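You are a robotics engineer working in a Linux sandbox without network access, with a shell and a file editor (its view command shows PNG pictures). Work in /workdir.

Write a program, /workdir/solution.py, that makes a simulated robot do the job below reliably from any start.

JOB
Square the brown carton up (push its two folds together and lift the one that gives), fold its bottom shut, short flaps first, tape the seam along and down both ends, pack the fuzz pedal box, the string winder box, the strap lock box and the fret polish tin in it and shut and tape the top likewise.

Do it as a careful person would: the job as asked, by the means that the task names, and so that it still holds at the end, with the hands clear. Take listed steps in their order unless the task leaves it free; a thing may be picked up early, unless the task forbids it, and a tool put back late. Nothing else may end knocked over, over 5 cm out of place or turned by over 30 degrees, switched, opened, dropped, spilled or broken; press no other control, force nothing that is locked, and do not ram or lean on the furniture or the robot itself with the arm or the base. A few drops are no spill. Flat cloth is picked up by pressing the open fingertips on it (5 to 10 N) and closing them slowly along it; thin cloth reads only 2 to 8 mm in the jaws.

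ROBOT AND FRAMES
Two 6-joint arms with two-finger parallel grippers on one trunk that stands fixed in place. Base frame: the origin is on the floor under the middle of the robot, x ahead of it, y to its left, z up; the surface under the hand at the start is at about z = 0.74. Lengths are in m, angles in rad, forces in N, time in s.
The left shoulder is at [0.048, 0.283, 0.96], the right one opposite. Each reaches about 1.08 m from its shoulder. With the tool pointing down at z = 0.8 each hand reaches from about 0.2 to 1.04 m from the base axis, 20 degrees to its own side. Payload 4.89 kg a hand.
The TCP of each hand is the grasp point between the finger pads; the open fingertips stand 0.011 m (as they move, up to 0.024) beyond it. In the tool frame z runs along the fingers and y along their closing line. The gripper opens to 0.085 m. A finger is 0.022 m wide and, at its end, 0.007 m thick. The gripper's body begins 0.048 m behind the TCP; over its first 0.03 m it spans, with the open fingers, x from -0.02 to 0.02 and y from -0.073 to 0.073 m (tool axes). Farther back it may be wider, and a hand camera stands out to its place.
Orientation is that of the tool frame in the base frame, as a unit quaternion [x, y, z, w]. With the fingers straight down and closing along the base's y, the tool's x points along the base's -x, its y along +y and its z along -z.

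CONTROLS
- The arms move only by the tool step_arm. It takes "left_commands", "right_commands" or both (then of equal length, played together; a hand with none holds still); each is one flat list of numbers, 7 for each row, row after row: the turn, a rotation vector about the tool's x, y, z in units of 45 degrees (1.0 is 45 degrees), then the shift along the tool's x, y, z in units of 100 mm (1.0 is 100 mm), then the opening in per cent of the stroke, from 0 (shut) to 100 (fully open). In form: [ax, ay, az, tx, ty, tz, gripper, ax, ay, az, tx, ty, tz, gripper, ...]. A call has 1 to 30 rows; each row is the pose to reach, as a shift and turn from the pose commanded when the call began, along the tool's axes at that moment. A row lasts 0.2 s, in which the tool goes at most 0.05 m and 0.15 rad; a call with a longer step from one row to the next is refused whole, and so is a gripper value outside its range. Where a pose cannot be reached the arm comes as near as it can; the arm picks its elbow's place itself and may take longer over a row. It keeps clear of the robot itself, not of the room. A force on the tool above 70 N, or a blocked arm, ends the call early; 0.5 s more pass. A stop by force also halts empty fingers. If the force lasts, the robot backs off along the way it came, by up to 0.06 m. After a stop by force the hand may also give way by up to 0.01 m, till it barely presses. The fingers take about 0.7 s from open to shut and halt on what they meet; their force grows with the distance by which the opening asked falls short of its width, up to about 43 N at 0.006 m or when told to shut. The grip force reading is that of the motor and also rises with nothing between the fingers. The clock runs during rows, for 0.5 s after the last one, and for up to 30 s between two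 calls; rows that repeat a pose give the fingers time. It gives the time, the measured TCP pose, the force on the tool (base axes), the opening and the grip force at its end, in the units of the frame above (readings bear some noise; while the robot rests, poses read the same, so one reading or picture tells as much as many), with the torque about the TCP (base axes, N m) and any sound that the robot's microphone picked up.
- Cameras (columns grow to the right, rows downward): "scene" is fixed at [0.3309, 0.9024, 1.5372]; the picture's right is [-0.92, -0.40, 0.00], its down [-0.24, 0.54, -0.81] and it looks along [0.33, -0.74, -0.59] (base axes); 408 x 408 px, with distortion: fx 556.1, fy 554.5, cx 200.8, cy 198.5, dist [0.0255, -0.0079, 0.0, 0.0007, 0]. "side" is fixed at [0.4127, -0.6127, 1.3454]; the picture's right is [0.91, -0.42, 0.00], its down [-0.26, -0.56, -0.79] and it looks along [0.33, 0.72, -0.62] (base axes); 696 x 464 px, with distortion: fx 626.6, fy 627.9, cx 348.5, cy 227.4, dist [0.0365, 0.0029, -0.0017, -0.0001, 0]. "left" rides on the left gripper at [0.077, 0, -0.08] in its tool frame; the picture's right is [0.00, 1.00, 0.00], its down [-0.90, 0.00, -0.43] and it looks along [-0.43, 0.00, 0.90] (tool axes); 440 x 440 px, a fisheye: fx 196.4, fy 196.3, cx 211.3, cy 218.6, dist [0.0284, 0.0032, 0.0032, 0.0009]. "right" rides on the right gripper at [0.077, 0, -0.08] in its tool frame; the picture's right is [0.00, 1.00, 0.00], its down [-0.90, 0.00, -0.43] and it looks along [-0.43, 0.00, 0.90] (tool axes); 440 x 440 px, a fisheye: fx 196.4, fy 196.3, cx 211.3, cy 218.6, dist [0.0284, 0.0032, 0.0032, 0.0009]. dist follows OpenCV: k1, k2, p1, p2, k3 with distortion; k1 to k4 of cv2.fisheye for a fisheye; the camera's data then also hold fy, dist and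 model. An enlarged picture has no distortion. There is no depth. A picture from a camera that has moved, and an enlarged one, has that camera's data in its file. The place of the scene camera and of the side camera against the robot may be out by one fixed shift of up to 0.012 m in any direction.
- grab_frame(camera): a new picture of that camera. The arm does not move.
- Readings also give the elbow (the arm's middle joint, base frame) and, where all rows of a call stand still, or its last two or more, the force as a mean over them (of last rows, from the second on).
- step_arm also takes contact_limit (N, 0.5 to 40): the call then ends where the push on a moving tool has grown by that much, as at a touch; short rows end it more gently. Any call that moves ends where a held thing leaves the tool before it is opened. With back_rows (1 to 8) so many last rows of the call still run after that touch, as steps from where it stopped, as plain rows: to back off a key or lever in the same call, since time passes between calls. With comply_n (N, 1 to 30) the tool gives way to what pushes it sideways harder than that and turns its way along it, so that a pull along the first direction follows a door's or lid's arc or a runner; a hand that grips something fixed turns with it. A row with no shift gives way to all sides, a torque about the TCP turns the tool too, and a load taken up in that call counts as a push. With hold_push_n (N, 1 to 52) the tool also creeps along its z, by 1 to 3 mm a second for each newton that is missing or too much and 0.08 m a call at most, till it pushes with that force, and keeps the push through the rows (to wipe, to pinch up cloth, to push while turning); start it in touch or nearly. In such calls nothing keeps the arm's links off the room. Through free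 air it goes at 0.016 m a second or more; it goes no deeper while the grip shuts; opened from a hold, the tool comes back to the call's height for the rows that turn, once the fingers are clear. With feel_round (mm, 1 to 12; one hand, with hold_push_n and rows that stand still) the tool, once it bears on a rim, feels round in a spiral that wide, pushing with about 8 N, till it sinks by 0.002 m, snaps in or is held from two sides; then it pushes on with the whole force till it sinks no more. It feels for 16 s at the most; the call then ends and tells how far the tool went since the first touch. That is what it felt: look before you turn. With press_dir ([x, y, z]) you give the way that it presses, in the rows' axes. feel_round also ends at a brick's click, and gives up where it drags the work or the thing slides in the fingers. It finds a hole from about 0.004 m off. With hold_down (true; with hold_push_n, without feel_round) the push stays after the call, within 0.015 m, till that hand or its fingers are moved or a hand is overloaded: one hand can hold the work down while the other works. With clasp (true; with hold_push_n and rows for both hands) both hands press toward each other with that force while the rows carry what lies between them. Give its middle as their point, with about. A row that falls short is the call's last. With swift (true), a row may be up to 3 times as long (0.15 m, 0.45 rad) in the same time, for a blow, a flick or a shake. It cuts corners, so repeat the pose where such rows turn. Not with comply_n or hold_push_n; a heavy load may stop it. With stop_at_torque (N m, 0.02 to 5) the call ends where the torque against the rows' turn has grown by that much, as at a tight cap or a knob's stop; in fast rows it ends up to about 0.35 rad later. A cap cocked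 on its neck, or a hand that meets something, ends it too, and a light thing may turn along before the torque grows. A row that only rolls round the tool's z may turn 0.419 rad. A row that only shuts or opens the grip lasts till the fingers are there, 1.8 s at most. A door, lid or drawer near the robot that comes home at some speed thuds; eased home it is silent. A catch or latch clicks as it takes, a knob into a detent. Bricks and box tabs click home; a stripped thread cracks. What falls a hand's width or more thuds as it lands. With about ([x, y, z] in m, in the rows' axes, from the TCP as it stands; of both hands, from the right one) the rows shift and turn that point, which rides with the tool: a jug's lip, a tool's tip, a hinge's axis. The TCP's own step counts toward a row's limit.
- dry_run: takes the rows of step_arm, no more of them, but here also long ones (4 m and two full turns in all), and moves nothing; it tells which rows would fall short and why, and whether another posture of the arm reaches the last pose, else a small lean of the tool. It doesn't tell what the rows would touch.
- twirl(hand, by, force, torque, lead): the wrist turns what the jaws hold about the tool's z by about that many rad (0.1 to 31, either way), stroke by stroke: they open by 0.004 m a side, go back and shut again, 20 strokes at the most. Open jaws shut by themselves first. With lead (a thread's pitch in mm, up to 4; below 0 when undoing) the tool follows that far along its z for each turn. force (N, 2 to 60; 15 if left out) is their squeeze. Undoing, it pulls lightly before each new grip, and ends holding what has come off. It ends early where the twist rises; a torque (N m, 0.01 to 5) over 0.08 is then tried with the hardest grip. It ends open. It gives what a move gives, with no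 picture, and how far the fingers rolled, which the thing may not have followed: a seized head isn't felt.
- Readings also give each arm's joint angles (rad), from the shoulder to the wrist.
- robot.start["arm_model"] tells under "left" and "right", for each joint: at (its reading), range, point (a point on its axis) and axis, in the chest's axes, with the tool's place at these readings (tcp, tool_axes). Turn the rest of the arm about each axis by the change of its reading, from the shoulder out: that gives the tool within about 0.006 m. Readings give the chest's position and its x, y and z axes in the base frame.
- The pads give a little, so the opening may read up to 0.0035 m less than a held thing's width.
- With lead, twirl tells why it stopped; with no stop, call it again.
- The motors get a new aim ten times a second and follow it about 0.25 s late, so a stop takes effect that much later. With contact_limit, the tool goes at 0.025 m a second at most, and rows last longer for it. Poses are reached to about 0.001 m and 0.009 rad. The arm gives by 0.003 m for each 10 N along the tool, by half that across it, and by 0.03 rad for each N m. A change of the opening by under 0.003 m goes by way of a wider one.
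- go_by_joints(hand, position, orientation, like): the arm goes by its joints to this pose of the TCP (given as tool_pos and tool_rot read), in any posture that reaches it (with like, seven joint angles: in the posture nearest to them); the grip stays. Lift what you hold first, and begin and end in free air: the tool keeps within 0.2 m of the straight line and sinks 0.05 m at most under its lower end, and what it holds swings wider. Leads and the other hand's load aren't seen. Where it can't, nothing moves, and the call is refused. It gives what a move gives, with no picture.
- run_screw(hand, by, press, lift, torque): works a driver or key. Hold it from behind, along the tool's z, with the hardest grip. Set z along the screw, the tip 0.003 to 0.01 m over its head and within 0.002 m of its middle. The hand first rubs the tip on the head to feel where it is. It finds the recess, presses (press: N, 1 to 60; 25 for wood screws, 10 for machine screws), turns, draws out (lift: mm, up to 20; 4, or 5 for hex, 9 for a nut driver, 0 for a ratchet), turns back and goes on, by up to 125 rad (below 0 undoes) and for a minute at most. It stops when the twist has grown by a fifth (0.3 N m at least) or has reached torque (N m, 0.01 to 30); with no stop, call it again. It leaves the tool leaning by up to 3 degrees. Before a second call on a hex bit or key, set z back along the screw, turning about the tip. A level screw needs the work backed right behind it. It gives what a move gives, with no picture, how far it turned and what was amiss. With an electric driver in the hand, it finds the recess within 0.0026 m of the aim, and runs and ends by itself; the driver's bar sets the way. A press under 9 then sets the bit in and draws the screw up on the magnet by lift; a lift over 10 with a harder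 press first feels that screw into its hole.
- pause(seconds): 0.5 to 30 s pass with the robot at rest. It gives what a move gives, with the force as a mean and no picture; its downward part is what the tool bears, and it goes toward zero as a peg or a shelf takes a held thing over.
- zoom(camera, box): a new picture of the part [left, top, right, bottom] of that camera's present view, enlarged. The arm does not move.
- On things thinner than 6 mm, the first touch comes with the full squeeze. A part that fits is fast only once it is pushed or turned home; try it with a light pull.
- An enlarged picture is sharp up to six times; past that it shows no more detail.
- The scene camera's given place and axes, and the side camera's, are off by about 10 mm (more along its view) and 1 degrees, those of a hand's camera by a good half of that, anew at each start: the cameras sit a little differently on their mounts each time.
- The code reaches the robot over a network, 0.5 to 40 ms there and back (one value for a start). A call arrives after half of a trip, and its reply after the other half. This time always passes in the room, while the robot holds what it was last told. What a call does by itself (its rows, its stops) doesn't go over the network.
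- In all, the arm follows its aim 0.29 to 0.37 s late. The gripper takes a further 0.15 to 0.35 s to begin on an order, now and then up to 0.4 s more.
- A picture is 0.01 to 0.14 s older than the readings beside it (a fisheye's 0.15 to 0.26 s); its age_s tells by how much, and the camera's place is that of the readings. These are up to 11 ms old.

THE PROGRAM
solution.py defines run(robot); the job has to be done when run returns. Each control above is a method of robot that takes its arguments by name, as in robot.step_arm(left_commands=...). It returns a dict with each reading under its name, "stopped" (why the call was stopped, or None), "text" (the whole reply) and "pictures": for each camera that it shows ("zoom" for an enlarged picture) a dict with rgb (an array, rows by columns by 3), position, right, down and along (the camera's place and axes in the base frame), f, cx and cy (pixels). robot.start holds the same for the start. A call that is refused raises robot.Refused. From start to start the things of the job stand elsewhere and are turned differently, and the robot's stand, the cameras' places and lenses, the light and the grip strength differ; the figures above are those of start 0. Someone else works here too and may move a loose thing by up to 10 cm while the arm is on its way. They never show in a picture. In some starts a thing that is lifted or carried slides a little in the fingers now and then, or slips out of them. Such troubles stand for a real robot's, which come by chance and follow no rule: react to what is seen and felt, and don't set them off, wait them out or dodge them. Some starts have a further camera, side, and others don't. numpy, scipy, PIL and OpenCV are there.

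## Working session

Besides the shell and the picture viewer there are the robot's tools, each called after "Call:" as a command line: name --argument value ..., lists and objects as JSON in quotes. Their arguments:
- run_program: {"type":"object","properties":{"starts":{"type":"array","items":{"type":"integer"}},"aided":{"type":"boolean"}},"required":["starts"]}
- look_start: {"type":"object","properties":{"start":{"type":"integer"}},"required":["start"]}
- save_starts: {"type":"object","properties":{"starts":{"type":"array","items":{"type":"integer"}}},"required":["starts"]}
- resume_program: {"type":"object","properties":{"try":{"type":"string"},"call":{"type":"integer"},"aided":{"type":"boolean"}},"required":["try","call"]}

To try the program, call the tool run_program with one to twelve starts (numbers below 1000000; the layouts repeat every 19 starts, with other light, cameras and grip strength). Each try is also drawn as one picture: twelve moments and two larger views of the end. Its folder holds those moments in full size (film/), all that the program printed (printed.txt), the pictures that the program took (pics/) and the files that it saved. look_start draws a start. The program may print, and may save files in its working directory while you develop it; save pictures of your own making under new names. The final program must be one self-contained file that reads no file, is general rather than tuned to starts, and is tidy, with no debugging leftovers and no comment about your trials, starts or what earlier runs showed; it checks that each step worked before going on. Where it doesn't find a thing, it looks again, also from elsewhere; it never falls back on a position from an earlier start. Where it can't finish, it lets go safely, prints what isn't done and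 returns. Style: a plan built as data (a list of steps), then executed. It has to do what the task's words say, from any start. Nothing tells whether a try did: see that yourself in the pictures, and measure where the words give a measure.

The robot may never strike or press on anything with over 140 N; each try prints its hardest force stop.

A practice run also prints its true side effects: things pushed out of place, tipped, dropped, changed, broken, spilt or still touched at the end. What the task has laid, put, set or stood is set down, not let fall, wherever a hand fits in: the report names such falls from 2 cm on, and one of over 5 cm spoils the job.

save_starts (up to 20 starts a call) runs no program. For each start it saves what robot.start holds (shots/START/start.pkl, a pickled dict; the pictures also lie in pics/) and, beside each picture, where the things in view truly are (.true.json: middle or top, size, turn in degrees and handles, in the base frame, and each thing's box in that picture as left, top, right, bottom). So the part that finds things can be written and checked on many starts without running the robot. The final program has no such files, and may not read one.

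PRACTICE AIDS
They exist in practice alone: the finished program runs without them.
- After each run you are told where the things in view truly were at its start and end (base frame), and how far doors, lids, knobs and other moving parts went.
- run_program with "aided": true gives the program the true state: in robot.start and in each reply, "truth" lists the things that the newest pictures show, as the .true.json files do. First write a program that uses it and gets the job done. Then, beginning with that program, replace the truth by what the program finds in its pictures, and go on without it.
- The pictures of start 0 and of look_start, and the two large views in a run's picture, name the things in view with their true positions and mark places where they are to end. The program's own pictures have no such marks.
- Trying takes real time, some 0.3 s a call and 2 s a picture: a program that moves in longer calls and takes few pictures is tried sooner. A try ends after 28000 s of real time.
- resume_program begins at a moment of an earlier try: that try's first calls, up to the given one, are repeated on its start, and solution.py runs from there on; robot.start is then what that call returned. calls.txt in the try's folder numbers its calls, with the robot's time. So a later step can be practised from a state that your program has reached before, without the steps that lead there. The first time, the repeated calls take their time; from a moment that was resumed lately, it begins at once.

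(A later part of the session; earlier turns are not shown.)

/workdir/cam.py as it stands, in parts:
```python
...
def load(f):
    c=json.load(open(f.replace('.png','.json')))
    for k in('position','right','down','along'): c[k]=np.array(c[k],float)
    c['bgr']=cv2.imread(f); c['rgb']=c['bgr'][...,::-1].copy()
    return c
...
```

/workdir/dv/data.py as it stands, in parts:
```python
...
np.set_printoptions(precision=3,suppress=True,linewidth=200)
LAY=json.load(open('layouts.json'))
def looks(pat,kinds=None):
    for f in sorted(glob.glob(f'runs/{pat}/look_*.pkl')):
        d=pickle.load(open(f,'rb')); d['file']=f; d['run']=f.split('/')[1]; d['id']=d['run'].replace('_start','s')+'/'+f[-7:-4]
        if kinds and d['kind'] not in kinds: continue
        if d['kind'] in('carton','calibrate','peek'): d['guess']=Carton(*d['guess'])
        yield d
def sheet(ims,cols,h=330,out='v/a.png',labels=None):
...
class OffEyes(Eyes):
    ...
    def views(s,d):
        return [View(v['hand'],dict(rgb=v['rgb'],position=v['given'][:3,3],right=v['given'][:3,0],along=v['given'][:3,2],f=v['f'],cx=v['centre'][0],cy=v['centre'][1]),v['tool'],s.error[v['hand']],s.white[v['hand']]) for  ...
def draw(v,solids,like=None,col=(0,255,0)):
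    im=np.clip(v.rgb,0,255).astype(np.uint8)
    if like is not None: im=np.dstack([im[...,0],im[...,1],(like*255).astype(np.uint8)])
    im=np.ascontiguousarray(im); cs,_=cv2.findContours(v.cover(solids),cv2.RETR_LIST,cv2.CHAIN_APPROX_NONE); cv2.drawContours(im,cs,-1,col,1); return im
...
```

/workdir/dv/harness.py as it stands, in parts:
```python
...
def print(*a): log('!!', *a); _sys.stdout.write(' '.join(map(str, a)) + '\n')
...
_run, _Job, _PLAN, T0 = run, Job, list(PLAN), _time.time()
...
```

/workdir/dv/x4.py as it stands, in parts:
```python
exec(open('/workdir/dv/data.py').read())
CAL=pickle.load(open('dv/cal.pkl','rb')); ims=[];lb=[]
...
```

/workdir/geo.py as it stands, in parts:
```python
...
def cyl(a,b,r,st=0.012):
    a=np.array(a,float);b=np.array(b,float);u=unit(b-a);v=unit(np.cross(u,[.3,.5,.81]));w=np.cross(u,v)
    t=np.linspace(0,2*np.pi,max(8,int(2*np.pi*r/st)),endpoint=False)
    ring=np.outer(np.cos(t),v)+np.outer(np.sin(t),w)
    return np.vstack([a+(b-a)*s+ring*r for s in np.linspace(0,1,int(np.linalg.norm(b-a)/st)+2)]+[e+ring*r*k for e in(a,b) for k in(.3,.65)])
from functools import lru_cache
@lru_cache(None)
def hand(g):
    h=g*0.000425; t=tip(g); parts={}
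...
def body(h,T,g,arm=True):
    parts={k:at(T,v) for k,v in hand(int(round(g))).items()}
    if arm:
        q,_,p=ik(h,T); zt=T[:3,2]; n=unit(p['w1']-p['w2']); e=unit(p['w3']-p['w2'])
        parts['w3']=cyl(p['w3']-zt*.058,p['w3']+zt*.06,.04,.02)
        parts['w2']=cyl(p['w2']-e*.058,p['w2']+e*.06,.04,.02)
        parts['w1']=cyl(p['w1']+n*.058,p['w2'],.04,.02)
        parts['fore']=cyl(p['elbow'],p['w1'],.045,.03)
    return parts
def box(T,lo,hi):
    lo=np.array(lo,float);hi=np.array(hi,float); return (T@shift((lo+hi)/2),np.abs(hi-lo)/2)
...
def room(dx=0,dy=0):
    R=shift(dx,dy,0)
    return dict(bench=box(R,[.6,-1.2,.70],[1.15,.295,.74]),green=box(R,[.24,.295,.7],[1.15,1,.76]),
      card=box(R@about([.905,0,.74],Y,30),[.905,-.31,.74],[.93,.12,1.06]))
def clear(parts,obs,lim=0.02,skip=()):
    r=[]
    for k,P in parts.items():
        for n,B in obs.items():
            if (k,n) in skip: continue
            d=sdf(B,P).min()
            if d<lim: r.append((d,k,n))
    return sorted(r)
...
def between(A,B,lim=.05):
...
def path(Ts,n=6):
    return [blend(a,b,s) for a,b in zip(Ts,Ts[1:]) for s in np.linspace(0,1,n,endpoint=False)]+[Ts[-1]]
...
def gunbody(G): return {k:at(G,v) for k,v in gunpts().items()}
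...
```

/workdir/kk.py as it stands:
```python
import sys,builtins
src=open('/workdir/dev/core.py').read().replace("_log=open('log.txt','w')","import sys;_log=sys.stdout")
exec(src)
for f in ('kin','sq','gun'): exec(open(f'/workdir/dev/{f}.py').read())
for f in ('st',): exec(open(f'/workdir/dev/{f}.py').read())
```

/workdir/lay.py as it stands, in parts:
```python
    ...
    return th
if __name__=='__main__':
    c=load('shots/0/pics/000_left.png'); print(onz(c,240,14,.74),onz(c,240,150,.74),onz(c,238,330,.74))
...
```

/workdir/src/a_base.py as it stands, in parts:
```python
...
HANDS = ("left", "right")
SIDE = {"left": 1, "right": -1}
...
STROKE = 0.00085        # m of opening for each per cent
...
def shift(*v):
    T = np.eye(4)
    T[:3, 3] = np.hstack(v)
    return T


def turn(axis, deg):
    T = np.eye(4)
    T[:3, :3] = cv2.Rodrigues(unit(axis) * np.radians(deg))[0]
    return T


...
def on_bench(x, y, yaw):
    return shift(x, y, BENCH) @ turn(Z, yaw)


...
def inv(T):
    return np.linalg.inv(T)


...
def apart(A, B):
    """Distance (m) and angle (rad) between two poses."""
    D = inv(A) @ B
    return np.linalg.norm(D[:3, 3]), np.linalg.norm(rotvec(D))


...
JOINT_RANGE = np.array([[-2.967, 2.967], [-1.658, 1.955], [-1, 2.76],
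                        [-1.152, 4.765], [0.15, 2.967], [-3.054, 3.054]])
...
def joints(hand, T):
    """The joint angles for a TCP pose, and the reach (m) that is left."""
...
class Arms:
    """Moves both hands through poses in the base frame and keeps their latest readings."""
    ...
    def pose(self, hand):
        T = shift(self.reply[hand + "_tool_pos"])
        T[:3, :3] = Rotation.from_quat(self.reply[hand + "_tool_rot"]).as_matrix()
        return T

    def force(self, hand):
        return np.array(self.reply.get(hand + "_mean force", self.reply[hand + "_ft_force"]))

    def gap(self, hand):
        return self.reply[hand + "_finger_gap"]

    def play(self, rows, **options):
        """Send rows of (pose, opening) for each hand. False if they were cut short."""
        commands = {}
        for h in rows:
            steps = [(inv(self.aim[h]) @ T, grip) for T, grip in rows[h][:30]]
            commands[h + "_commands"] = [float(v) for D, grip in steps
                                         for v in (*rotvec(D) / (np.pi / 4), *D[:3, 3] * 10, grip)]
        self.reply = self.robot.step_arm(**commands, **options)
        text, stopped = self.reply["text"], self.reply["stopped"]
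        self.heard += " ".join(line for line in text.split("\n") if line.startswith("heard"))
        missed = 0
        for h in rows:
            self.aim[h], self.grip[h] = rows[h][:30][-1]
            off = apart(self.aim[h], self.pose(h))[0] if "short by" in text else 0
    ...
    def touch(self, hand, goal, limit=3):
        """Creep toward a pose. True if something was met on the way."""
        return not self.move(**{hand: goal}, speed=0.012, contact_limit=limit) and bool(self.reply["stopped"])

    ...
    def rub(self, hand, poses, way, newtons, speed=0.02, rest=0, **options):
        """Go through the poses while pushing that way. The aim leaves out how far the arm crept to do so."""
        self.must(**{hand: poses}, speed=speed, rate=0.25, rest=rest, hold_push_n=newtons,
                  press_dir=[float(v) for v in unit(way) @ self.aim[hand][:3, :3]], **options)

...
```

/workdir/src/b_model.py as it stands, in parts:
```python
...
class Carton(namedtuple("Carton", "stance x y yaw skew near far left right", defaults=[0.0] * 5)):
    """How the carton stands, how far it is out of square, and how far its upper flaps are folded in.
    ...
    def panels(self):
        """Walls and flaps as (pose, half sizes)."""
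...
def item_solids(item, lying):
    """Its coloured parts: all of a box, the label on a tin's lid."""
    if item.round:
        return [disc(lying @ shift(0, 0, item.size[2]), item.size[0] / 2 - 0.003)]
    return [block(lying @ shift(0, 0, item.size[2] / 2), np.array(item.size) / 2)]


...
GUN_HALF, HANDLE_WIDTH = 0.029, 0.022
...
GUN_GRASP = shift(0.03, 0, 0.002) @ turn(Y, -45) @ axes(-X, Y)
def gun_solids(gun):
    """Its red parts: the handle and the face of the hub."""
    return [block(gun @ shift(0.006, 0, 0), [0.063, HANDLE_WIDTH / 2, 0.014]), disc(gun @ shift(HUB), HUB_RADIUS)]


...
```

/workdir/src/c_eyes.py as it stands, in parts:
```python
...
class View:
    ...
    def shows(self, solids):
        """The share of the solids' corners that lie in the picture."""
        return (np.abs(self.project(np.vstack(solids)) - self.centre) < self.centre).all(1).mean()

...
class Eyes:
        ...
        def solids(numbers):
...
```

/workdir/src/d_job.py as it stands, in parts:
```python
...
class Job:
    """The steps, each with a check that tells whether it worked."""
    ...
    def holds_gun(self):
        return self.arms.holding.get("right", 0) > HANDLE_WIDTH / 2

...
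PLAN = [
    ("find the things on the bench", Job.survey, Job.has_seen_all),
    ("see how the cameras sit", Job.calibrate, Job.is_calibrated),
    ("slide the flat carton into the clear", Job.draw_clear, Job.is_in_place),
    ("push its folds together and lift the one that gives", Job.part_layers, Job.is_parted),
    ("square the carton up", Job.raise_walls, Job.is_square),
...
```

```bash
cd /workdir && python3 - <<'E'
import json
L=json.load(open('layouts.json'))
est={2:(.733,-.432,4),3:(.704,-.398,4.5),4:(.712,-.417,-3),5:(.725,-.406,5),8:(.762,-.421,2),9:(.719,-.391,3),11:(.718,-.402,3),13:(.751,-.456,10),14:(.726,-.413,-7),17:(.762,-.435,1)}
for n,(x,y,a) in est.items(): L[n]['G']=[x+L[n]['off'][0],y+L[n]['off'][1],a]
json.dump(L,open('layouts.json','w'))
s=open('geo.py').read()
s=s.replace("        parts['fore']=cyl(p['elbow'],p['w1'],.045,.03)\n","        parts['fore']=cyl(p['elbow'],p['w1'],.045,.03)\n        parts['knob']=p['w1']+.07*SPH\n")
s=s.replace("from functools import lru_cache\n","from functools import lru_cache\nSPH=np.random.default_rng(0).normal(size=(150,3)); SPH/=np.linalg.norm(SPH,axis=1,keepdims=True)\n")
s=s.replace("green=box(R,[.24,.295,.7],[1.15,1,.76])","green=box(R,[.24,.295,.7],[1.15,1,.745]),bits=box(R,[.52,.34,.7],[1.15,1,.765])")
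open('geo.py','w').write(s)
E
cat > dv/mock.py <<'E'
"""Runs the job on a robot that only follows its rows; reports reach and clearances.  mock.py LAYOUTS [deep(D/C) [steps]]"""
import sys, json, pickle
sys.path.insert(0,'/workdir')
import geo
for f in ('a_base','b_model','c_eyes','d_job'): exec(compile(open(f'/workdir/src/{f}.py').read(),f,'exec'))
DEBUG = False
np.set_printoptions(precision=3,suppress=True)
LAY=json.load(open('/workdir/layouts.json'))
class Fake:
    class Refused(Exception): pass
    def __init__(s,n):
        s.start=pickle.load(open(f'/workdir/shots/{n}/start.pkl','rb')); s.o=dict(s.start); s.rows=[]; s.calls=0; s.time=0; s.pics=0
        s.T={}; s.g=dict(left=100,right=100); s.width={}
        for h in HANDS:
            T=shift(s.o[h+'_tool_pos']); T[:3,:3]=Rotation.from_quat(s.o[h+'_tool_rot']).as_matrix(); s.T[h]=T
    def step_arm(s,**kw):
        s.calls+=1; T0=dict(s.T); R={h:np.reshape(kw[h+'_commands'],(-1,7)) for h in HANDS if h+'_commands' in kw}
        n=len(next(iter(R.values()))); s.time+=.2*n+.5; stop=None
        if 'contact_limit' in kw and s.job.mock_touch: n=max(1,int(n*.6)); stop='touch'
        for i in range(n):
            for h,r in R.items():
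                D=shift(r[i,3:6]/10); D[:3,:3]=cv2.Rodrigues(r[i,:3]*np.pi/4)[0]; T=T0[h]@D
                d,a=apart(s.T[h],T); assert d<=.0501 and a<=.1501,(d,a); s.T[h]=T; s.g[h]=r[i,6]; assert 0<=r[i,6]<=100
                if r[i,6]>0: s.width.pop(h,None)
            s.rows.append((dict(s.T),{h:max(s.g[h],s.width.get(h,0)/STROKE) for h in HANDS},s.job.carton,GUN_GRASP if s.job.holds_gun() else None,dict(s.job.items),list(R),line()))
        o=dict(s.o,stopped=stop,text='heard: snap' if s.job.holds_gun() and 'hold_push_n' not in kw else '')
        for h in HANDS:
            o[h+'_tool_pos']=s.T[h][:3,3]; o[h+'_tool_rot']=Rotation.from_matrix(s.T[h][:3,:3]).as_quat(); o[h+'_ft_force']=[0,10*SIDE[h],0]; o[h+'_finger_gap']=max(s.g[h]*.00085,s.width.get(h,0))
        s.o=o; return o
def line():
    f=sys._getframe(); out=[]
    while f:
        if f.f_code.co_filename=='d_job' and f.f_code.co_name not in('go','look_at'): out.append(f.f_lineno)
        f=f.f_back
    return out[0]
class MockEyes(Eyes):
    def picture(s,hand,points,margin):
        r=s.arms.robot; r.pics+=1
        class R:
            def zoom(_,camera,box):
                C=s.arms.pose(hand)@s.mount[hand]; f,c=s.lens[hand]; m=(np.array(box[:2])+box[2:])/2-c; a=np.linalg.norm(m)/f
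                C=C@turn([-m[1],m[0],1e-9],np.degrees(a)); F=220/np.tan(min(1.13,1.24*(box[2]-box[0])/2/f))
                return dict(pictures=dict(zoom=dict(rgb=np.zeros((440,440,3)),position=C[:3,3],right=C[:3,0],along=C[:3,2],f=F,cx=219.5,cy=219.5)))
        s.arms.robot=R(); v=Eyes0.picture(s,hand,points,margin); s.arms.robot=r; return v
    def balance(s,*a): pass
    def bench_edge(s,*a): return .6+s.lay['off'][0]
    def seen(s,what,solids,views):
        k=max(v.shows(solids) for v in views)
        if k<1: print('   only partly in view',what,k)
    def flat_carton(s,V,*a): c=Carton('side',*s.lay['C'],88); s.seen('flat',c.solids(),V); return c
    def gun(s,V,*a):
        dx,dy=s.lay['off']; G=on_bench(*s.lay.get('G',[.717+dx,-.398+dy,8]))@shift(0,0,GUN_HALF); s.seen('gun',gun_solids(G),V); return G
    def item(s,i,V,near,within,*a):
        T=on_bench(*s.lay[i.name]) if within!=.12 else shift(near); s.seen(i.name,item_solids(i,T),V); return T
    def carton(s,g,V):
        for v in V: s.seen('carton',g.solids(),[v])
        return 1,g
    def calibrate(s,g,V):
        for v in V: s.seen('cal',g.solids(),[v])
        return g
    def fold(s,*a): return 60
    def taped(s,*a): return True
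class MockArms(Arms):
    def touch(s,*a,**k):
        s.robot.job.mock_touch=True; r=Arms.touch(s,*a,**k); s.robot.job.mock_touch=False; return r
    def take(s,h,w): s.robot.width[h]=w; Arms.take(s,h,w)
Eyes0=Eyes; Eyes=MockEyes
def one(n,deep,only):
    r=Fake(n); job=Job(r); job.arms.__class__=MockArms; job.eyes.lay=LAY[n]; r.job=job; job.mock_touch=False
    if 'patch' in globals(): patch(job)
    room=geo.room(*LAY[n]['off']); out=[]; prev={}
    for k,(what,step,check,*args) in enumerate(PLAN+[('end',Job.let_go,lambda j:1)]):
        r.rows=[]; job.earlier=None; step(job,*args); job.earlier=None
        if not check(job,*args): print('check fails',what)
        bad={}
        if only and k not in only: prev={}; continue
        def note(key,v,txt=''):
            if key not in bad or v<bad[key][0]: bad[key]=(v,txt)
        for i,(T,g,c,held,items,moving,ln) in enumerate(r.rows):
            for h in moving:
                q,reach=joints(h,T[h]); m=np.minimum(q-JOINT_RANGE[:,0],JOINT_RANGE[:,1]-q)
                if reach<.004: note((ln,h[0],'reach'),reach)
                if m.min()<.04: note((ln,h[0],f'j{m.argmin()+1}'),m.min()/10)
                if h in prev and np.abs(q-prev[h]).max()>.6: note((ln,h[0],'JUMP'),0)
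                prev[h]=q
            if deep and (i%3==0 or i==len(r.rows)-1) and c is not None:
                B={h:geo.body(h,T[h],g[h]) for h in HANDS}
                if held is not None: B['right'].update(geo.gunbody(T['right']@inv(held)))
                obs=dict(room); obs.update({i.name[:6]:(P@shift(0,0,i.size[2]/2),np.array(i.size)/2) for i,P in items.items() if i not in args})
                if held is None: obs.update(roll=(job.gun@shift(.134,.0245,0),np.array([.055,.055,.029])),handle=(job.gun,np.array([.07,.011,.016])))
                for h in moving:
                    for d,a,b in geo.clear(B[h],obs,.006):
                        if not(b=='bench' and a in('pad','roll','roller','plate','handle')) and not(b=='handle' and a=='pad'): note((ln,h[0],a+'/'+b),d)
                    for d,a,b in geo.clear({k:v for k,v in B[h].items() if k not in('pad','roller','plate')},dict(enumerate(c.panels())),.002):
                        if step==Job.pack or 'C' in deep: note((ln,h[0],f'{a}/C{b}'),d)
                if np.linalg.norm(T['left'][:3,3]-T['right'][:3,3])<.5:
                    for d,a,b in geo.between(B['left'],B['right'],.02)[:1]: note((ln,'l',a+'/r.'+b),d)
        if bad: print(f'{n:2d} {k:2d} {what[:14]:14s}',' '.join(f'{a}{b}:{c}{v*1000:+.0f}' for (a,b,c),(v,_) in bad.items())[:230])
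    return r
if __name__=='__main__':
    ls=range(19) if sys.argv[1]=='all' else eval('['+sys.argv[1]+']')
    for n in ls: r=one(n,sys.argv[2] if len(sys.argv)>2 and sys.argv[2]!='-' else '',eval('['+sys.argv[3]+']') if len(sys.argv)>3 else None)
    print('calls',r.calls,'pics',r.pics,'time',r.time)
E
time python3 dv/mock.py all 2>&1 | tail -70
```

```text
17 19 pack the fret  425l:reach-5 426l:reach-1 427l:reach-0 428l:reach-5
calls 263 pics 58 time 900.3000000000003
real	1m0.726s
user	1m0.381s
sys	0m0.444s
```

```bash
cd /workdir && (timeout 560 python3 dv/mock.py 0,13,15 D > /tmp/m1.txt 2>&1 &  timeout 560 python3 dv/mock.py 4,14,17 D > /tmp/m2.txt 2>&1; wait); cat /tmp/m1.txt /tmp/m2.txt
```

```text
 0  9 fold the long  261l:pad/r.plug+19 261l:link/r.plug+15 261l:pad/r.pad+12
 0 10 take the tape  310r:link/handle+1
 0 11 tape the botto 372l:pad/r.plate+12 374l:pad/r.plate+12 375l:pad/r.plate+12 333l:pad/r.plate+12 333l:pad/r.roller+15
 0 16 pack the fuzz  427l:link/C7+2 428l:link/C7+2
 0 17 pack the strin 427l:link/C9+2 428l:link/C9+2 428l:link/C10+2
 0 23 fold the long  261l:pad/r.plug+19 261l:link/r.plug+15 261l:pad/r.pad+12
 0 24 take the tape  310r:link/handle+1
 0 25 tape the top   372l:pad/r.plate+12 374l:pad/r.plate+12 375l:pad/r.plate+12 333l:pad/r.plate+12 333l:pad/r.roller+15
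13  9 fold the long  261l:pad/r.plug+17 261l:link/r.plug+17 261l:pad/r.pad+13
13 10 take the tape  310r:link/handle+1
13 11 tape the botto 372l:pad/r.plate+12 374l:pad/r.plate+12 375l:pad/r.plate+12 333l:pad/r.plate+12 333l:pad/r.roller+15
13 16 pack the fuzz  427l:link/C7+1 428l:link/C7+1
13 17 pack the strin 425l:link/C10+2 426l:link/C10+2 427l:link/C9+1 427l:link/C10+1 428l:link/C9+1 428l:link/C10+1
13 18 pack the strap 421l:pad/green+4
13 19 pack the fret  421l:pad/green+6
13 23 fold the long  261l:pad/r.plug+17 261l:link/r.plug+17 261l:pad/r.pad+13
13 24 take the tape  310r:link/handle+1
13 25 tape the top   372l:pad/r.plate+12 374l:pad/r.plate+12 375l:pad/r.plate+12 333l:pad/r.plate+12 333l:pad/r.roller+15
15  9 fold the long  261l:pad/r.plug+19 261l:link/r.plug+15 261l:pad/r.pad+12
15 10 take the tape  310r:link/handle+1
15 11 tape the botto 372l:pad/r.plate+12 374l:pad/r.plate+12 375l:pad/r.plate+12 333l:pad/r.plate+12 333l:pad/r.roller+15
15 16 pack the fuzz  427l:link/C7+2 428l:link/C7+2
15 17 pack the strin 427l:link/C9+2 428l:link/C9+2 428l:link/C10+2
15 23 fold the long  261l:pad/r.plug+19 261l:link/r.plug+15 261l:pad/r.pad+12
15 24 take the tape  310r:link/handle+1
15 25 tape the top   372l:pad/r.plate+12 374l:pad/r.plate+12 375l:pad/r.plate+12 333l:pad/r.plate+12 333l:pad/r.roller+15
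calls 263 pics 58 time 901.5000000000003
 4  9 fold the long  261l:pad/r.plug+19 261l:link/r.plug+15 261l:pad/r.pad+12
 4 10 take the tape  310r:link/handle+1
 4 11 tape the botto 372l:pad/r.plate+12 374l:pad/r.plate+12 375l:pad/r.plate+12 333l:pad/r.plate+12 333l:pad/r.roller+15
 4 16 pack the fuzz  427l:link/C7+2 428l:link/C7+2
 4 17 pack the strin 427l:link/C9+2 428l:link/C9+2 428l:link/C10+2
 4 23 fold the long  261l:pad/r.plug+19 261l:link/r.plug+15 261l:pad/r.pad+12
 4 24 take the tape  310r:link/handle+1
 4 25 tape the top   372l:pad/r.plate+12 374l:pad/r.plate+12 375l:pad/r.plate+12 333l:pad/r.plate+12 333l:pad/r.roller+15
14  9 fold the long  261l:pad/r.plug+18 261l:link/r.plug+14 261l:pad/r.pad+13
14 10 take the tape  310r:link/handle+1
14 11 tape the botto 372l:pad/r.plate+12 374l:pad/r.plate+12 375l:pad/r.plate+12 333l:pad/r.plate+12 333l:pad/r.roller+15
14 16 pack the fuzz  427l:link/C7+2 428l:link/C7+2
14 17 pack the strin 425l:link/C10+2 426l:link/C10+2 427l:link/C9+1 427l:link/C10+1 428l:link/C9+1 428l:link/C10+1
14 23 fold the long  261l:pad/r.plug+18 261l:link/r.plug+14 261l:pad/r.pad+13
14 24 take the tape  310r:link/handle+1
14 25 tape the top   372l:pad/r.plate+12 374l:pad/r.plate+12 375l:pad/r.plate+12 333l:pad/r.plate+12 333l:pad/r.roller+15
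17  9 fold the long  261l:pad/r.plug+17 261l:link/r.plug+17 261l:pad/r.pad+13
17 10 take the tape  310r:link/handle+1
17 11 tape the botto 372l:pad/r.plate+12 374l:pad/r.plate+12 375l:pad/r.plate+12 333l:pad/r.plate+12 333l:pad/r.roller+15
17 16 pack the fuzz  427l:link/C7+1 427l:link/C6+1 428l:link/C7+1
17 17 pack the strin 425l:link/C10+2 426l:link/C10+2 427l:link/C9+1 427l:link/C10+1 428l:link/C9+1 428l:link/C10+1
17 18 pack the strap 421l:pad/green+4
17 19 pack the fret  425l:reach-5 426l:reach-1 427l:reach-0 428l:reach-5
17 23 fold the long  261l:pad/r.plug+17 261l:link/r.plug+17 261l:pad/r.pad+13
17 24 take the tape  310r:link/handle+1
17 25 tape the top   372l:pad/r.plate+12 374l:pad/r.plate+12 375l:pad/r.plate+12 333l:pad/r.plate+12 333l:pad/r.roller+15
calls 264 pics 58 time 911.2000000000005
```

```bash
cd /workdir && ./mk
```

```text
(no output)
```

Call:
run_program --starts '[14,4]' --aided true

```text
start 14: the program ran to its end; ended at 342 s after 126 calls; force stops 0; side effects: none; picture: runs/047_start14/film.png
truly, at the start (base frame, m): brown carton middle [0.848, -0.121, 0.742], turned -103.0 degrees; fuzz pedal box middle [0.797, 0.113, 0.761], turned 174.0 degrees; brown carton inside top [0.804, -0.111, 0.813], turned -103.0 degrees; string winder box middle [1.003, 0.124, 0.755], turned -149.0 degrees; strap lock box middle [0.796, 0.23, 0.753], turned -90.0 degrees; fret polish tin middle [0.888, 0.208, 0.755], turned -77.0 degrees; brown carton back bottom flap middle [0.732, -0.238, 0.751], turned to 0.0 degrees (shut 90.0, open 0.0); brown carton right bottom flap middle [0.729, -0.268, 0.744], turned to -0.0 degrees (shut 90.0, open 0.0); bridge saddle middle [0.64, 0.305, 0.749], turned -90.0 degrees; brown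 carton back wall middle [0.816, -0.258, 0.751], turned to 178.0 degrees (shut 90.0, open 0.0); bridge saddle middle [0.64, 0.36, 0.749], turned -90.0 degrees; brown carton right wall middle [0.809, -0.287, 0.744], turned to 2.0 degrees (shut 90.0, open 0.0); bridge saddle middle [0.64, 0.415, 0.749], turned -90.0 degrees; bass knob middle [0.696, 0.305, 0.749], turned -90.0 degrees; bridge thumb nut middle [0.696, 0.36, 0.75], turned -90.0 degrees; brown carton front bottom flap middle [0.764, -0.102, 0.742], turned to 0.0 degrees (shut 90.0, open 0.0)
truly, at the end (base frame, m): brown carton middle [0.829, -0.207, 0.861], turned -20.0 degrees; fuzz pedal box middle [0.797, 0.113, 0.761], turned 174.0 degrees; brown carton inside top [0.853, -0.139, 0.906], turned -20.0 degrees; string winder box middle [1.003, 0.124, 0.755], turned -149.0 degrees; strap lock box middle [0.796, 0.23, 0.753], turned -90.0 degrees; fret polish tin middle [0.888, 0.208, 0.755], turned -77.0 degrees; brown carton front bottom flap middle [0.829, -0.207, 0.948], turned to -1.0 degrees (shut 90.0, open 0.0); brown carton back bottom flap middle [0.883, -0.073, 0.948], turned to -1.5 degrees (shut 90.0, open 0.0); brown carton left bottom flap middle [0.76, -0.106, 0.944], turned to -0.1 degrees (shut 90.0, open 0.0); brown carton right bottom flap middle [0.923, -0.163, 0.926], turned to 59.2 degrees (shut 90.0, open 0.0); brown carton back wall middle [0.883, -0.074, 0.861], turned to 92.7 degrees (shut 90.0, open 0.0); brown carton left wall middle [0.76, -0.106, 0.861], turned to 87.3 degrees (shut 90.0, open 0.0); brown carton right wall middle [0.952, -0.175, 0.861], turned to 87.3 degrees (shut 90.0, open 0.0); brown carton front top flap middle [0.829, -0.207, 0.775], turned to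 0.5 degrees (shut 90.0, open 0.0); brown carton back top flap middle [0.883, -0.074, 0.775], turned to 0.4 degrees (shut 90.0, open 0.0); brown carton left top flap middle [0.76, -0.106, 0.779], turned to 0.0 degrees (shut 90.0, open 0.0)
truly, parts that move: brown carton back bottom flap turns from 90 (shut) to 0 (open) degrees: 0 at the start, -1.5 to 0 on the way, -1.5 at the end; brown carton right bottom flap turns from 90 (shut) to 0 (open) degrees: -0 at the start, -0.1 to 113.5 on the way, 59.2 at the end; brown carton back wall turns from 90 (shut) to 0 (open) degrees: 178 at the start, 49.8 to 178 on the way, 92.7 at the end; brown carton right wall turns from 90 (shut) to 0 (open) degrees: 2 at the start, 2 to 130.2 on the way, 87.3 at the end; brown carton front bottom flap turns from 90 (shut) to 0 (open) degrees: 0 at the start, -1 to 0.1 on the way, -1 at the end; brown carton right top flap turns from 90 (shut) to 0 (open) degrees: -0 at the start, -0 to -0 on the way, -0 at the end; brown carton left wall turns from 90 (shut) to 0 (open) degrees: 2 at the start, 2 to 130.2 on the way, 87.3 at the end; brown carton left bottom flap turns from 90 (shut) to 0 (open) degrees: 0 at the start, -0.1 to 0 on the way, -0.1 at the end
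fold the near short flap of the bottom: a move was cut short: out of reach
fold the near short flap of the bottom: a move was cut short: out of reach
fold the near short flap of the bottom: a move was cut short: out of reach
Stopped at 'fold the near short flap of the bottom': it did not work in three goes.
Not done: fold the near short flap of the bottom; fold the long flaps of the bottom; take the tape gun for the bottom; tape the bottom; put the tape gun back after the bottom; tip the carton on its end; tip it on its bottom; slide it toward the things to pack; pack the fuzz pedal box; pack the string winder box; pack the strap lock box; pack the fret polish tin; turn the carton for taping its top; fold the far short flap of the top; fold the near short flap of the top; fold the long flaps of the top; take the tape gun for the top; tape the top; put the tape gun back after the top.

start 4: the program ran to its end; ended at 331 s after 125 calls; force stops 0; side effects: none; picture: runs/047_start4/film.png
truly, at the start (base frame, m): brown carton middle [0.679, -0.085, 0.742], turned -76.0 degrees; fuzz pedal box middle [0.652, 0.091, 0.761], turned 162.0 degrees; brown carton inside top [0.636, -0.095, 0.813], turned -76.0 degrees; string winder box middle [0.819, 0.131, 0.755], turned -101.0 degrees; strap lock box middle [0.59, 0.22, 0.753], turned -123.0 degrees; fret polish tin middle [0.705, 0.182, 0.755], turned 10.0 degrees; thumb rest middle [0.71, 0.385, 0.749], turned 0.0 degrees; bass knob middle [0.602, 0.36, 0.749], turned -90.0 degrees; bass knob middle [0.546, 0.305, 0.749], turned -90.0 degrees; bridge thumb nut middle [0.546, 0.36, 0.75], turned -90.0 degrees; bass knob middle [0.602, 0.415, 0.749], turned -90.0 degrees; brown carton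 back bottom flap middle [0.628, -0.241, 0.751], turned to 0.0 degrees (shut 90.0, open 0.0); control plate middle [0.73, 0.452, 0.752], turned 0.0 degrees; brown carton right bottom flap middle [0.639, -0.269, 0.744], turned to -0.0 degrees (shut 90.0, open 0.0); bridge saddle middle [0.49, 0.305, 0.749], turned -90.0 degrees; brown carton front bottom flap middle [0.595, -0.105, 0.742], turned to 0.0 degrees (shut 90.0, open 0.0)
truly, at the end (base frame, m): brown carton middle [0.682, -0.2, 0.861], turned -20.0 degrees; fuzz pedal box middle [0.652, 0.091, 0.761], turned 162.0 degrees; brown carton inside top [0.707, -0.133, 0.906], turned -20.0 degrees; string winder box middle [0.819, 0.131, 0.755], turned -101.0 degrees; strap lock box middle [0.59, 0.22, 0.753], turned -123.0 degrees; fret polish tin middle [0.705, 0.182, 0.755], turned 10.0 degrees; brown carton front bottom flap middle [0.682, -0.201, 0.948], turned to -1.1 degrees (shut 90.0, open 0.0); brown carton back bottom flap middle [0.738, -0.067, 0.948], turned to -1.4 degrees (shut 90.0, open 0.0); brown carton left bottom flap middle [0.614, -0.099, 0.944], turned to 0.0 degrees (shut 90.0, open 0.0); brown carton right bottom flap middle [0.777, -0.157, 0.926], turned to 60.6 degrees (shut 90.0, open 0.0); brown carton back wall middle [0.738, -0.068, 0.861], turned to 92.7 degrees (shut 90.0, open 0.0); brown carton left wall middle [0.614, -0.099, 0.861], turned to 87.3 degrees (shut 90.0, open 0.0); brown carton right wall middle [0.806, -0.169, 0.861], turned to 87.3 degrees (shut 90.0, open 0.0); brown carton front top flap middle [0.682, -0.2, 0.775], turned to 1.2 degrees (shut 90.0, open 0.0); brown carton back top flap middle [0.738, -0.068, 0.775], turned to 0.5 degrees (shut 90.0, open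 0.0); brown carton left top flap middle [0.614, -0.099, 0.779], turned to 0.0 degrees (shut 90.0, open 0.0)
truly, parts that move: brown carton back bottom flap turns from 90 (shut) to 0 (open) degrees: 0 at the start, -1.4 to 0 on the way, -1.4 at the end; brown carton right bottom flap turns from 90 (shut) to 0 (open) degrees: -0 at the start, -0 to 114.3 on the way, 60.6 at the end; brown carton front bottom flap turns from 90 (shut) to 0 (open) degrees: 0 at the start, -1.2 to 0.1 on the way, -1.1 at the end; brown carton back wall turns from 90 (shut) to 0 (open) degrees: 178 at the start, 50 to 178 on the way, 92.7 at the end; brown carton right wall turns from 90 (shut) to 0 (open) degrees: 2 at the start, 2 to 130 on the way, 87.3 at the end; brown carton right top flap turns from 90 (shut) to 0 (open) degrees: -0 at the start, -0 to -0 on the way, -0 at the end; brown carton back top flap turns from 90 (shut) to 0 (open) degrees: 0 at the start, 0 to 0.5 on the way, 0.5 at the end; brown carton left top flap turns from 90 (shut) to 0 (open) degrees: 0 at the start, 0 to 0 on the way, 0 at the end
fold the near short flap of the bottom: a move was cut short: out of reach
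fold the near short flap of the bottom: a move was cut short: out of reach
fold the near short flap of the bottom: a move was cut short: out of reach
Stopped at 'fold the near short flap of the bottom': it did not work in three goes.
Not done: fold the near short flap of the bottom; fold the long flaps of the bottom; take the tape gun for the bottom; tape the bottom; put the tape gun back after the bottom; tip the carton on its end; tip it on its bottom; slide it toward the things to pack; pack the fuzz pedal box; pack the string winder box; pack the strap lock box; pack the fret polish tin; turn the carton for taping its top; fold the far short flap of the top; fold the near short flap of the top; fold the long flaps of the top; take the tape gun for the top; tape the top; put the tape gun back after the top.
```

```bash
cd /workdir && cut -c1-260 runs/047_start4/log.txt | grep -vE '^\[[0-9]+\] (inspec|calibr)' | head -130
```

```text
== 0 find the things on the bench (0 s)
[1] survey:88 l(648,158,1149) F(0.1,-0.6,0.5) g85 r(648,-319,1146) F(0.5,-0.5,0.2) g85
      spot 0.89 3
      spot 0.93 3
      spot 0.84 2
      spot 0.73 2
      spot 0.97 5
      spot 0.99 1
   SEEN bench 0.5540000000000002 side 683,-86 y13.7 s88.0 f(0,0,0,0) gun (662,-464) y-3 err(2.6,-1.0) +0.1 fuzz (631,95) y-18 err(-21.2,4.4) +0.4 strin(801,137) y79 err(-18.3,5.6) +0.4 strap(567,230) y57 err(-23.3,10.0) +0.2 fret (685,191) y-20 err(-20.4,8.5) 
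== 1 see how the cameras sit (7 s)
      calibrate 0.91 (-4,5,26,-6,1,-7,2,-4,0,2,3,-5)
   SEEN 1.00 side 678,-84 y13.8 s88.0 f(0,0,0,0)  err(-0.6,+0.5) y+0.3 s+0.3 true f(-0,0,0,0) rms0.5 tilt0 l
== 2 slide the flat carton into the clear (69 s)
[23] draw_c:135 l(666,-35,791) F(0.1,0.1,-0.2) g0 r(717,-238,791) F(0.3,0.0,-0.1) g0
[24] draw_c:137 l(666,-35,773) F(0.7,1.4,0.5) g0
    >> touch
[25] draw_c:139 l(666,-35,773) F(-0.9,1.2,5.4) g0
[26] draw_c:137 r(716,-239,776) F(0.8,-0.2,1.5) g0
    >> touch
[27] draw_c:139 r(717,-238,776) F(-3.0,-1.3,6.2) g0
[28] draw_c:140 l(624,-80,773) F(0.7,-0.3,2.4) g0 r(626,-290,776) F(2.2,1.9,6.5) g0
   SEEN 0.92 side 633,-128 y-0.2 s87.9 f(0,0,0,0)  err(-0.8,+0.9) y-0.1 s+0.2 true f(-0,0,0,0) rms0.4 tilt0 l
   SEEN 0.98 side 633,-129 y-0.1 s87.6 f(0,0,0,0)  err(-1.2,+0.6) y-0.0 s-0.1 true f(-0,0,0,0) rms0.4 tilt0 l
== 3 push its folds together and lift the one that gives (113 s)
[35] part_l:152 l(632,-4,785) F(-0.0,-0.1,-0.6) g34 r(632,-395,789) F(-0.1,0.1,0.1) g26
[36] part_l:153 l(634,-6,764) F(-0.3,0.2,0.9) g34 r(634,-393,769) F(0.0,0.2,-0.0) g26
[37] part_l:155 l(633,-14,765) F(2.7,11.7,4.3) g34 r(633,-364,836) F(-0.7,-8.8,2.4) g26
[38] part_l:155 l(633,-14,765) F(2.1,11.5,4.0) g34 r(633,-364,836) F(0.1,-9.0,2.6) g26
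[39] part_l:158 l(634,-8,764) F(-1.0,-1.4,2.3) g34 r(633,-393,800) F(-0.4,-0.4,-0.1) g26
   SEEN 0.85 side 633,-128 y-0.3 s75.4 f(0,0,0,0)  err(-1.2,+1.2) y+0.1 s+0.1 true f(-0,0,0,0) rms0.5 tilt0 l
   SEEN 0.94 side 633,-128 y-0.2 s75.3 f(0,0,0,0)  err(-1.4,+0.9) y+0.2 s+0.0 true f(-0,0,0,0) rms0.5 tilt0 l
== 4 square the carton up (163 s)
[46] raise_:169 l(634,2,786) F(-0.1,0.0,0.1) g34 r(633,-389,818) F(-0.1,-0.2,-0.2) g26
[47] raise_:170 l(634,1,766) F(0.3,-0.1,-0.4) g34 r(632,-386,796) F(0.2,0.8,-0.1) g26
[48] raise_:173 l(634,-29,767) F(-0.2,5.7,3.6) g34 r(633,-257,900) F(0.5,-1.4,6.3) g26
[49] raise_:173 l(634,-26,766) F(-0.4,17.5,-0.6) g34 r(632,-238,898) F(-2.1,-15.8,11.1) g26
[50] raise_:179 l(528,190,1041) F(-0.3,0.1,0.1) g34
[51] raise_:180 r(632,-154,861) F(0.1,-0.4,1.0) g26
[52] raise_:180 r(632,-154,861) F(-0.1,-0.3,0.7) g26
      [130.0, 50.0, 130.0]
[53] raise_:183 r(632,-293,907) F(0.1,-0.3,-0.4) g26
   SEEN 0.87 side 632,-118 y-0.1 s5.4 f(0,0,0,0)  err(-1.3,+1.0) y+0.2 s-0.1 true f(-0,0,0,0) rms0.6 tilt0 l
   SEEN 0.88 side 633,-118 y-0.1 s5.6 f(0,0,0,0)  err(-0.8,+0.7) y+0.1 s+0.1 true f(-0,0,0,0) rms0.6 tilt0 l
== 5 stand it bottom up (227 s)
[61] tip_ov:207 l(622,36,889) F(-0.1,-0.3,0.5) g51 r(623,-286,889) F(0.4,0.3,-0.3) g51
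[62] tip_ov:207 l(622,36,888) F(0.2,-0.4,-0.1) g51 r(623,-287,889) F(0.1,0.2,0.2) g51
[63] tip_ov:208 l(622,16,839) F(0.2,0.1,0.0) g51 r(622,-266,838) F(-0.2,-0.2,-0.1) g51
[64] tip_ov:209 l(624,-2,840) F(0.1,15.5,0.2) g51 r(622,-248,840) F(-0.1,-16.1,-0.4) g51
[65] tip_ov:213 l(685,-5,890) F(-0.7,14.7,-0.3) g52 r(684,-256,893) F(0.4,-13.5,-0.6) g52
[66] tip_ov:213 l(689,-5,877) F(0.0,15.4,-0.2) g52 r(688,-256,880) F(-0.0,-15.3,-0.4) g52
[67] tip_ov:215 l(688,-5,865) F(0.4,14.4,4.3) g52 r(688,-256,868) F(0.1,-13.8,4.0) g52
[68] tip_ov:216 l(686,0,862) F(-0.6,-0.3,0.3) g51 r(687,-262,864) F(0.0,0.4,0.4) g51
    >> stopped in row 3 (left hand): the held thing left the tool; the commanded pose is now the measured one
[69] tip_ov:216 l(686,13,870) F(-0.1,0.0,-0.4) g51 r(688,-273,874) F(-0.8,0.0,-0.2) g51
[70] tip_ov:216 l(686,35,902) F(-0.6,0.2,0.2) g51 r(688,-296,904) F(-0.3,0.4,-0.4) g51
   SEEN 0.80 flaps 664,-130 y-90.4 s-0.6 f(1,1,1,-0)  err(-0.6,+1.0) y+0.2 s-0.1 true f(0,-0,0,0) rms0.4 tilt90 
   SEEN 0.78 flaps 665,-130 y-90.4 s-0.6 f(0,-0,-1,-1)  err(-0.4,+0.7) y+0.2 s-0.0 true f(0,-0,0,0) rms0.4 tilt90 
== 6 turn the carton for taping its bottom (267 s)
[77] slide_:230 r(591,-130,1021) F(0.1,0.0,-0.1) g38
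[78] slide_:231 r(592,-130,971) F(0.0,-0.8,0.6) g38
[79] slide_:232 r(592,-130,970) F(-0.1,0.1,0.3) g3
[80] slide_:234 r(663,-202,971) F(-0.3,-0.3,-0.4) g3
[81] slide_:235 r(663,-202,971) F(0.0,0.0,-0.1) g26
[82] slide_:236 r(663,-202,1020) F(0.3,0.4,-0.7) g26
   SEEN 0.80 flaps 692,-136 y-13.4 s10.0 f(-0,1,1,-1)  err(-0.7,+0.8) y+0.2 s+0.3 true f(0,-0,0,-1) rms0.6 tilt90 
== 7 fold the far short flap of the bottom (292 s)
[86] ride:259 r(789,-159,1018) F(0.3,0.2,0.0) g0
[87] ride:260 r(789,-158,1003) F(0.2,0.4,0.3) g0
    >> touch
[88] ride:261 r(737,-137,907) F(-1.6,0.1,1.7) g0
[89] ride:261 r(737,-137,906) F(-0.7,0.9,1.8) g0
[90] fold_s:267 r(737,-138,986) F(-0.1,0.0,0.7) g0
   SEEN 0.74 flaps 709,-133 y-20.1 s2.5 f(-0,61,-1,-1)  err(-0.6,+0.9) y-0.1 s-0.6 true f(0,61,-1,-1) rms0.4 tilt90 
   SEEN 0.75 flaps 710,-133 y-19.7 s3.2 f(-1,61,-1,-1)  err(-0.4,+0.9) y+0.2 s+0.1 true f(0,61,-1,-1) rms0.5 tilt90 
      fold far 60
== 8 fold the near short flap of the bottom (321 s)
[97] ride:259 r(609,-105,1054) F(1.4,0.3,-0.5) g0
    >> right hand out of reach, approached as far as the arm can: row 18 (row 18: the arm would meet the other arm; short by 0.014 m and 0.035 rad)
!! fold the near short flap of the bottom: a move was cut short: out of reach
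[98] let_go:78 l(580,-4,1254) F(-0.5,-0.1,0.2) g51 r(606,-105,1093) F(0.2,0.1,-0.3) g0
[99] let_go:80 l(684,28,1135) F(0.1,-0.1,-0.0) g51 r(687,-295,1132) F(0.1,-0.2,0.1) g0
   SEEN 0.70 flaps 709,-133 y-20.1 s2.6 f(-0,60,-1,-1)  err(-0.5,+0.8) y-0.1 s-0.4 true f(0,61,-1,-1) rms0.4 tilt90 
   SEEN 0.71 flaps 710,-133 y-19.8 s3.2 f(-1,60,-0,-2)  err(-0.2,+0.9) y+0.2 s+0.1 true f(0,61,-1,-1) rms0.5 tilt90 
      fold near 0
[106] ride:259 r(610,-102,1049) F(-0.3,-0.5,-0.7) g0
    >> right hand out of reach, approached as far as the arm can: row 12 (row 12: the arm would meet the other arm; short by 0.007 m and 0.017 rad)
!! fold the near short flap of the bottom: a move was cut short: out of reach
[107] let_go:78 l(596,1,1254) F(-0.2,1.0,-0.8) g51 r(607,-101,1088) F(-0.1,-0.4,-0.5) g0
[108] let_go:80 l(685,29,1133) F(-0.0,-0.2,0.1) g51 r(689,-294,1133) F(0.1,0.1,0.1) g0
   SEEN 0.75 flaps 710,-133 y-20.1 s2.7 f(-0,60,-1,-1)  err(-0.4,+0.9) y-0.1 s-0.4 true f(0,61,-1,-1) rms0.4 tilt90 
   SEEN 0.71 flaps 709,-133 y-19.7 s3.2 f(-1,60,-1,-2)  err(-0.5,+0.9) y+0.2 s+0.1 true f(0,61,-1,-1) rms0.5 tilt90 
      fold near 20
[115] ride:259 r(607,-102,1047) F(0.9,0.0,-0.7) g0
    >> right hand out of reach, approached as far as the arm can: row 12 (row 12: the arm would meet the other arm; short by 0.009 m and 0.017 rad)
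!! fold the near short flap of the bottom: a move was cut short: out of reach
[116] let_go:78 l(597,2,1254) F(-0.3,0.4,-0.6) g51 r(605,-100,1089) F(-0.9,0.4,0.2) g0
[117] let_go:80 l(684,30,1135) F(-0.0,-0.1,0.0) g51 r(688,-294,1136) F(0.2,-0.3,0.1) g0
   SEEN 0.70 flaps 709,-133 y-20.0 s2.6 f(0,59,-1,-1)  err(-0.5,+0.9) y-0.0 s-0.5 true f(0,61,-1,-1) rms0.4 tilt90 
   SEEN 0.72 flaps 710,-133 y-19.8 s3.1 f(-1,59,-1,-1)  err(-0.2,+0.8) y+0.1 s+0.0 true f(0,61,-1,-1) rms0.5 tilt90 
      fold near 0
!! Stopped at 'fold the near short flap of the bottom': it did not work in three goes.
!! Not done: fold the near short flap of the bottom; fold the long flaps of the bottom; take the tape gun for the bottom; tape the bottom; put the tape gun back after the bottom; tip the carton on its end; tip it on its bottom; slide it toward the things to pa
[124] let_go:78 l(595,1,1255) F(0.9,0.5,0.3) g51 r(596,-266,1254) F(-0.4,-0.2,0.4) g0
[125] let_go:80 l(686,30,1135) F(0.1,0.1,-0.1) g51 r(686,-294,1133) F(0.2,0.0,-0.2) g0
== end (382 s)
```

```bash
cd /workdir && grep zoom runs/047_start4/calls.txt | head -12 | cut -c1-150; python3 - <<'E'
exec(open('/workdir/dv/data.py').read())
ims=[]
for d in looks('047_start4',['carton']):
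    e=OffEyes(d); V=e.views(d); c=Carton(*d['seen']); print(d['id'],[(round(v.f),round(v.shows(c.solids()),2)) for v in V])
    if len(ims)<20: ims+=[draw(v,c.solids()) for v in V]
sheet(ims[:4]+ims[8:12]+ims[12:16],6,260)
E
```

```text
2 2.3 s zoom
3 2.4 s zoom
6 15.4 s zoom
9 23.1 s zoom
12 32.0 s zoom
15 42.6 s zoom
18 50.3 s zoom
21 59.2 s zoom
30 87.4 s zoom
31 87.5 s zoom
33 92.5 s zoom
34 92.6 s zoom
047s4/031 [(307, np.float64(1.0)), (314, np.float64(0.71))]
047s4/034 [(147, np.float64(1.0)), (205, np.float64(1.0))]
047s4/042 [(298, np.float64(1.0)), (353, np.float64(0.68))]
047s4/045 [(149, np.float64(1.0)), (227, np.float64(1.0))]
047s4/057 [(394, np.float64(0.92)), (400, np.float64(0.57))]
047s4/060 [(303, np.float64(1.0)), (304, np.float64(0.96))]
047s4/073 [(434, np.float64(1.0)), (434, np.float64(0.75))]
047s4/076 [(335, np.float64(1.0)), (343, np.float64(0.98))]
047s4/085 [(458, np.float64(0.88)), (443, np.float64(0.88))]
047s4/093 [(455, np.float64(1.0)), (437, np.float64(0.84))]
047s4/096 [(320, np.float64(1.0)), (332, np.float64(1.0))]
047s4/102 [(440, np.float64(0.75)), (429, np.float64(0.86))]
047s4/105 [(313, np.float64(1.0)), (320, np.float64(1.0))]
047s4/111 [(440, np.float64(0.75)), (428, np.float64(0.85))]
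047s4/114 [(315, np.float64(1.0)), (317, np.float64(1.0))]
047s4/120 [(438, np.float64(0.75)), (432, np.float64(0.88))]
047s4/123 [(313, np.float64(1.0)), (319, np.float64(1.0))]
```

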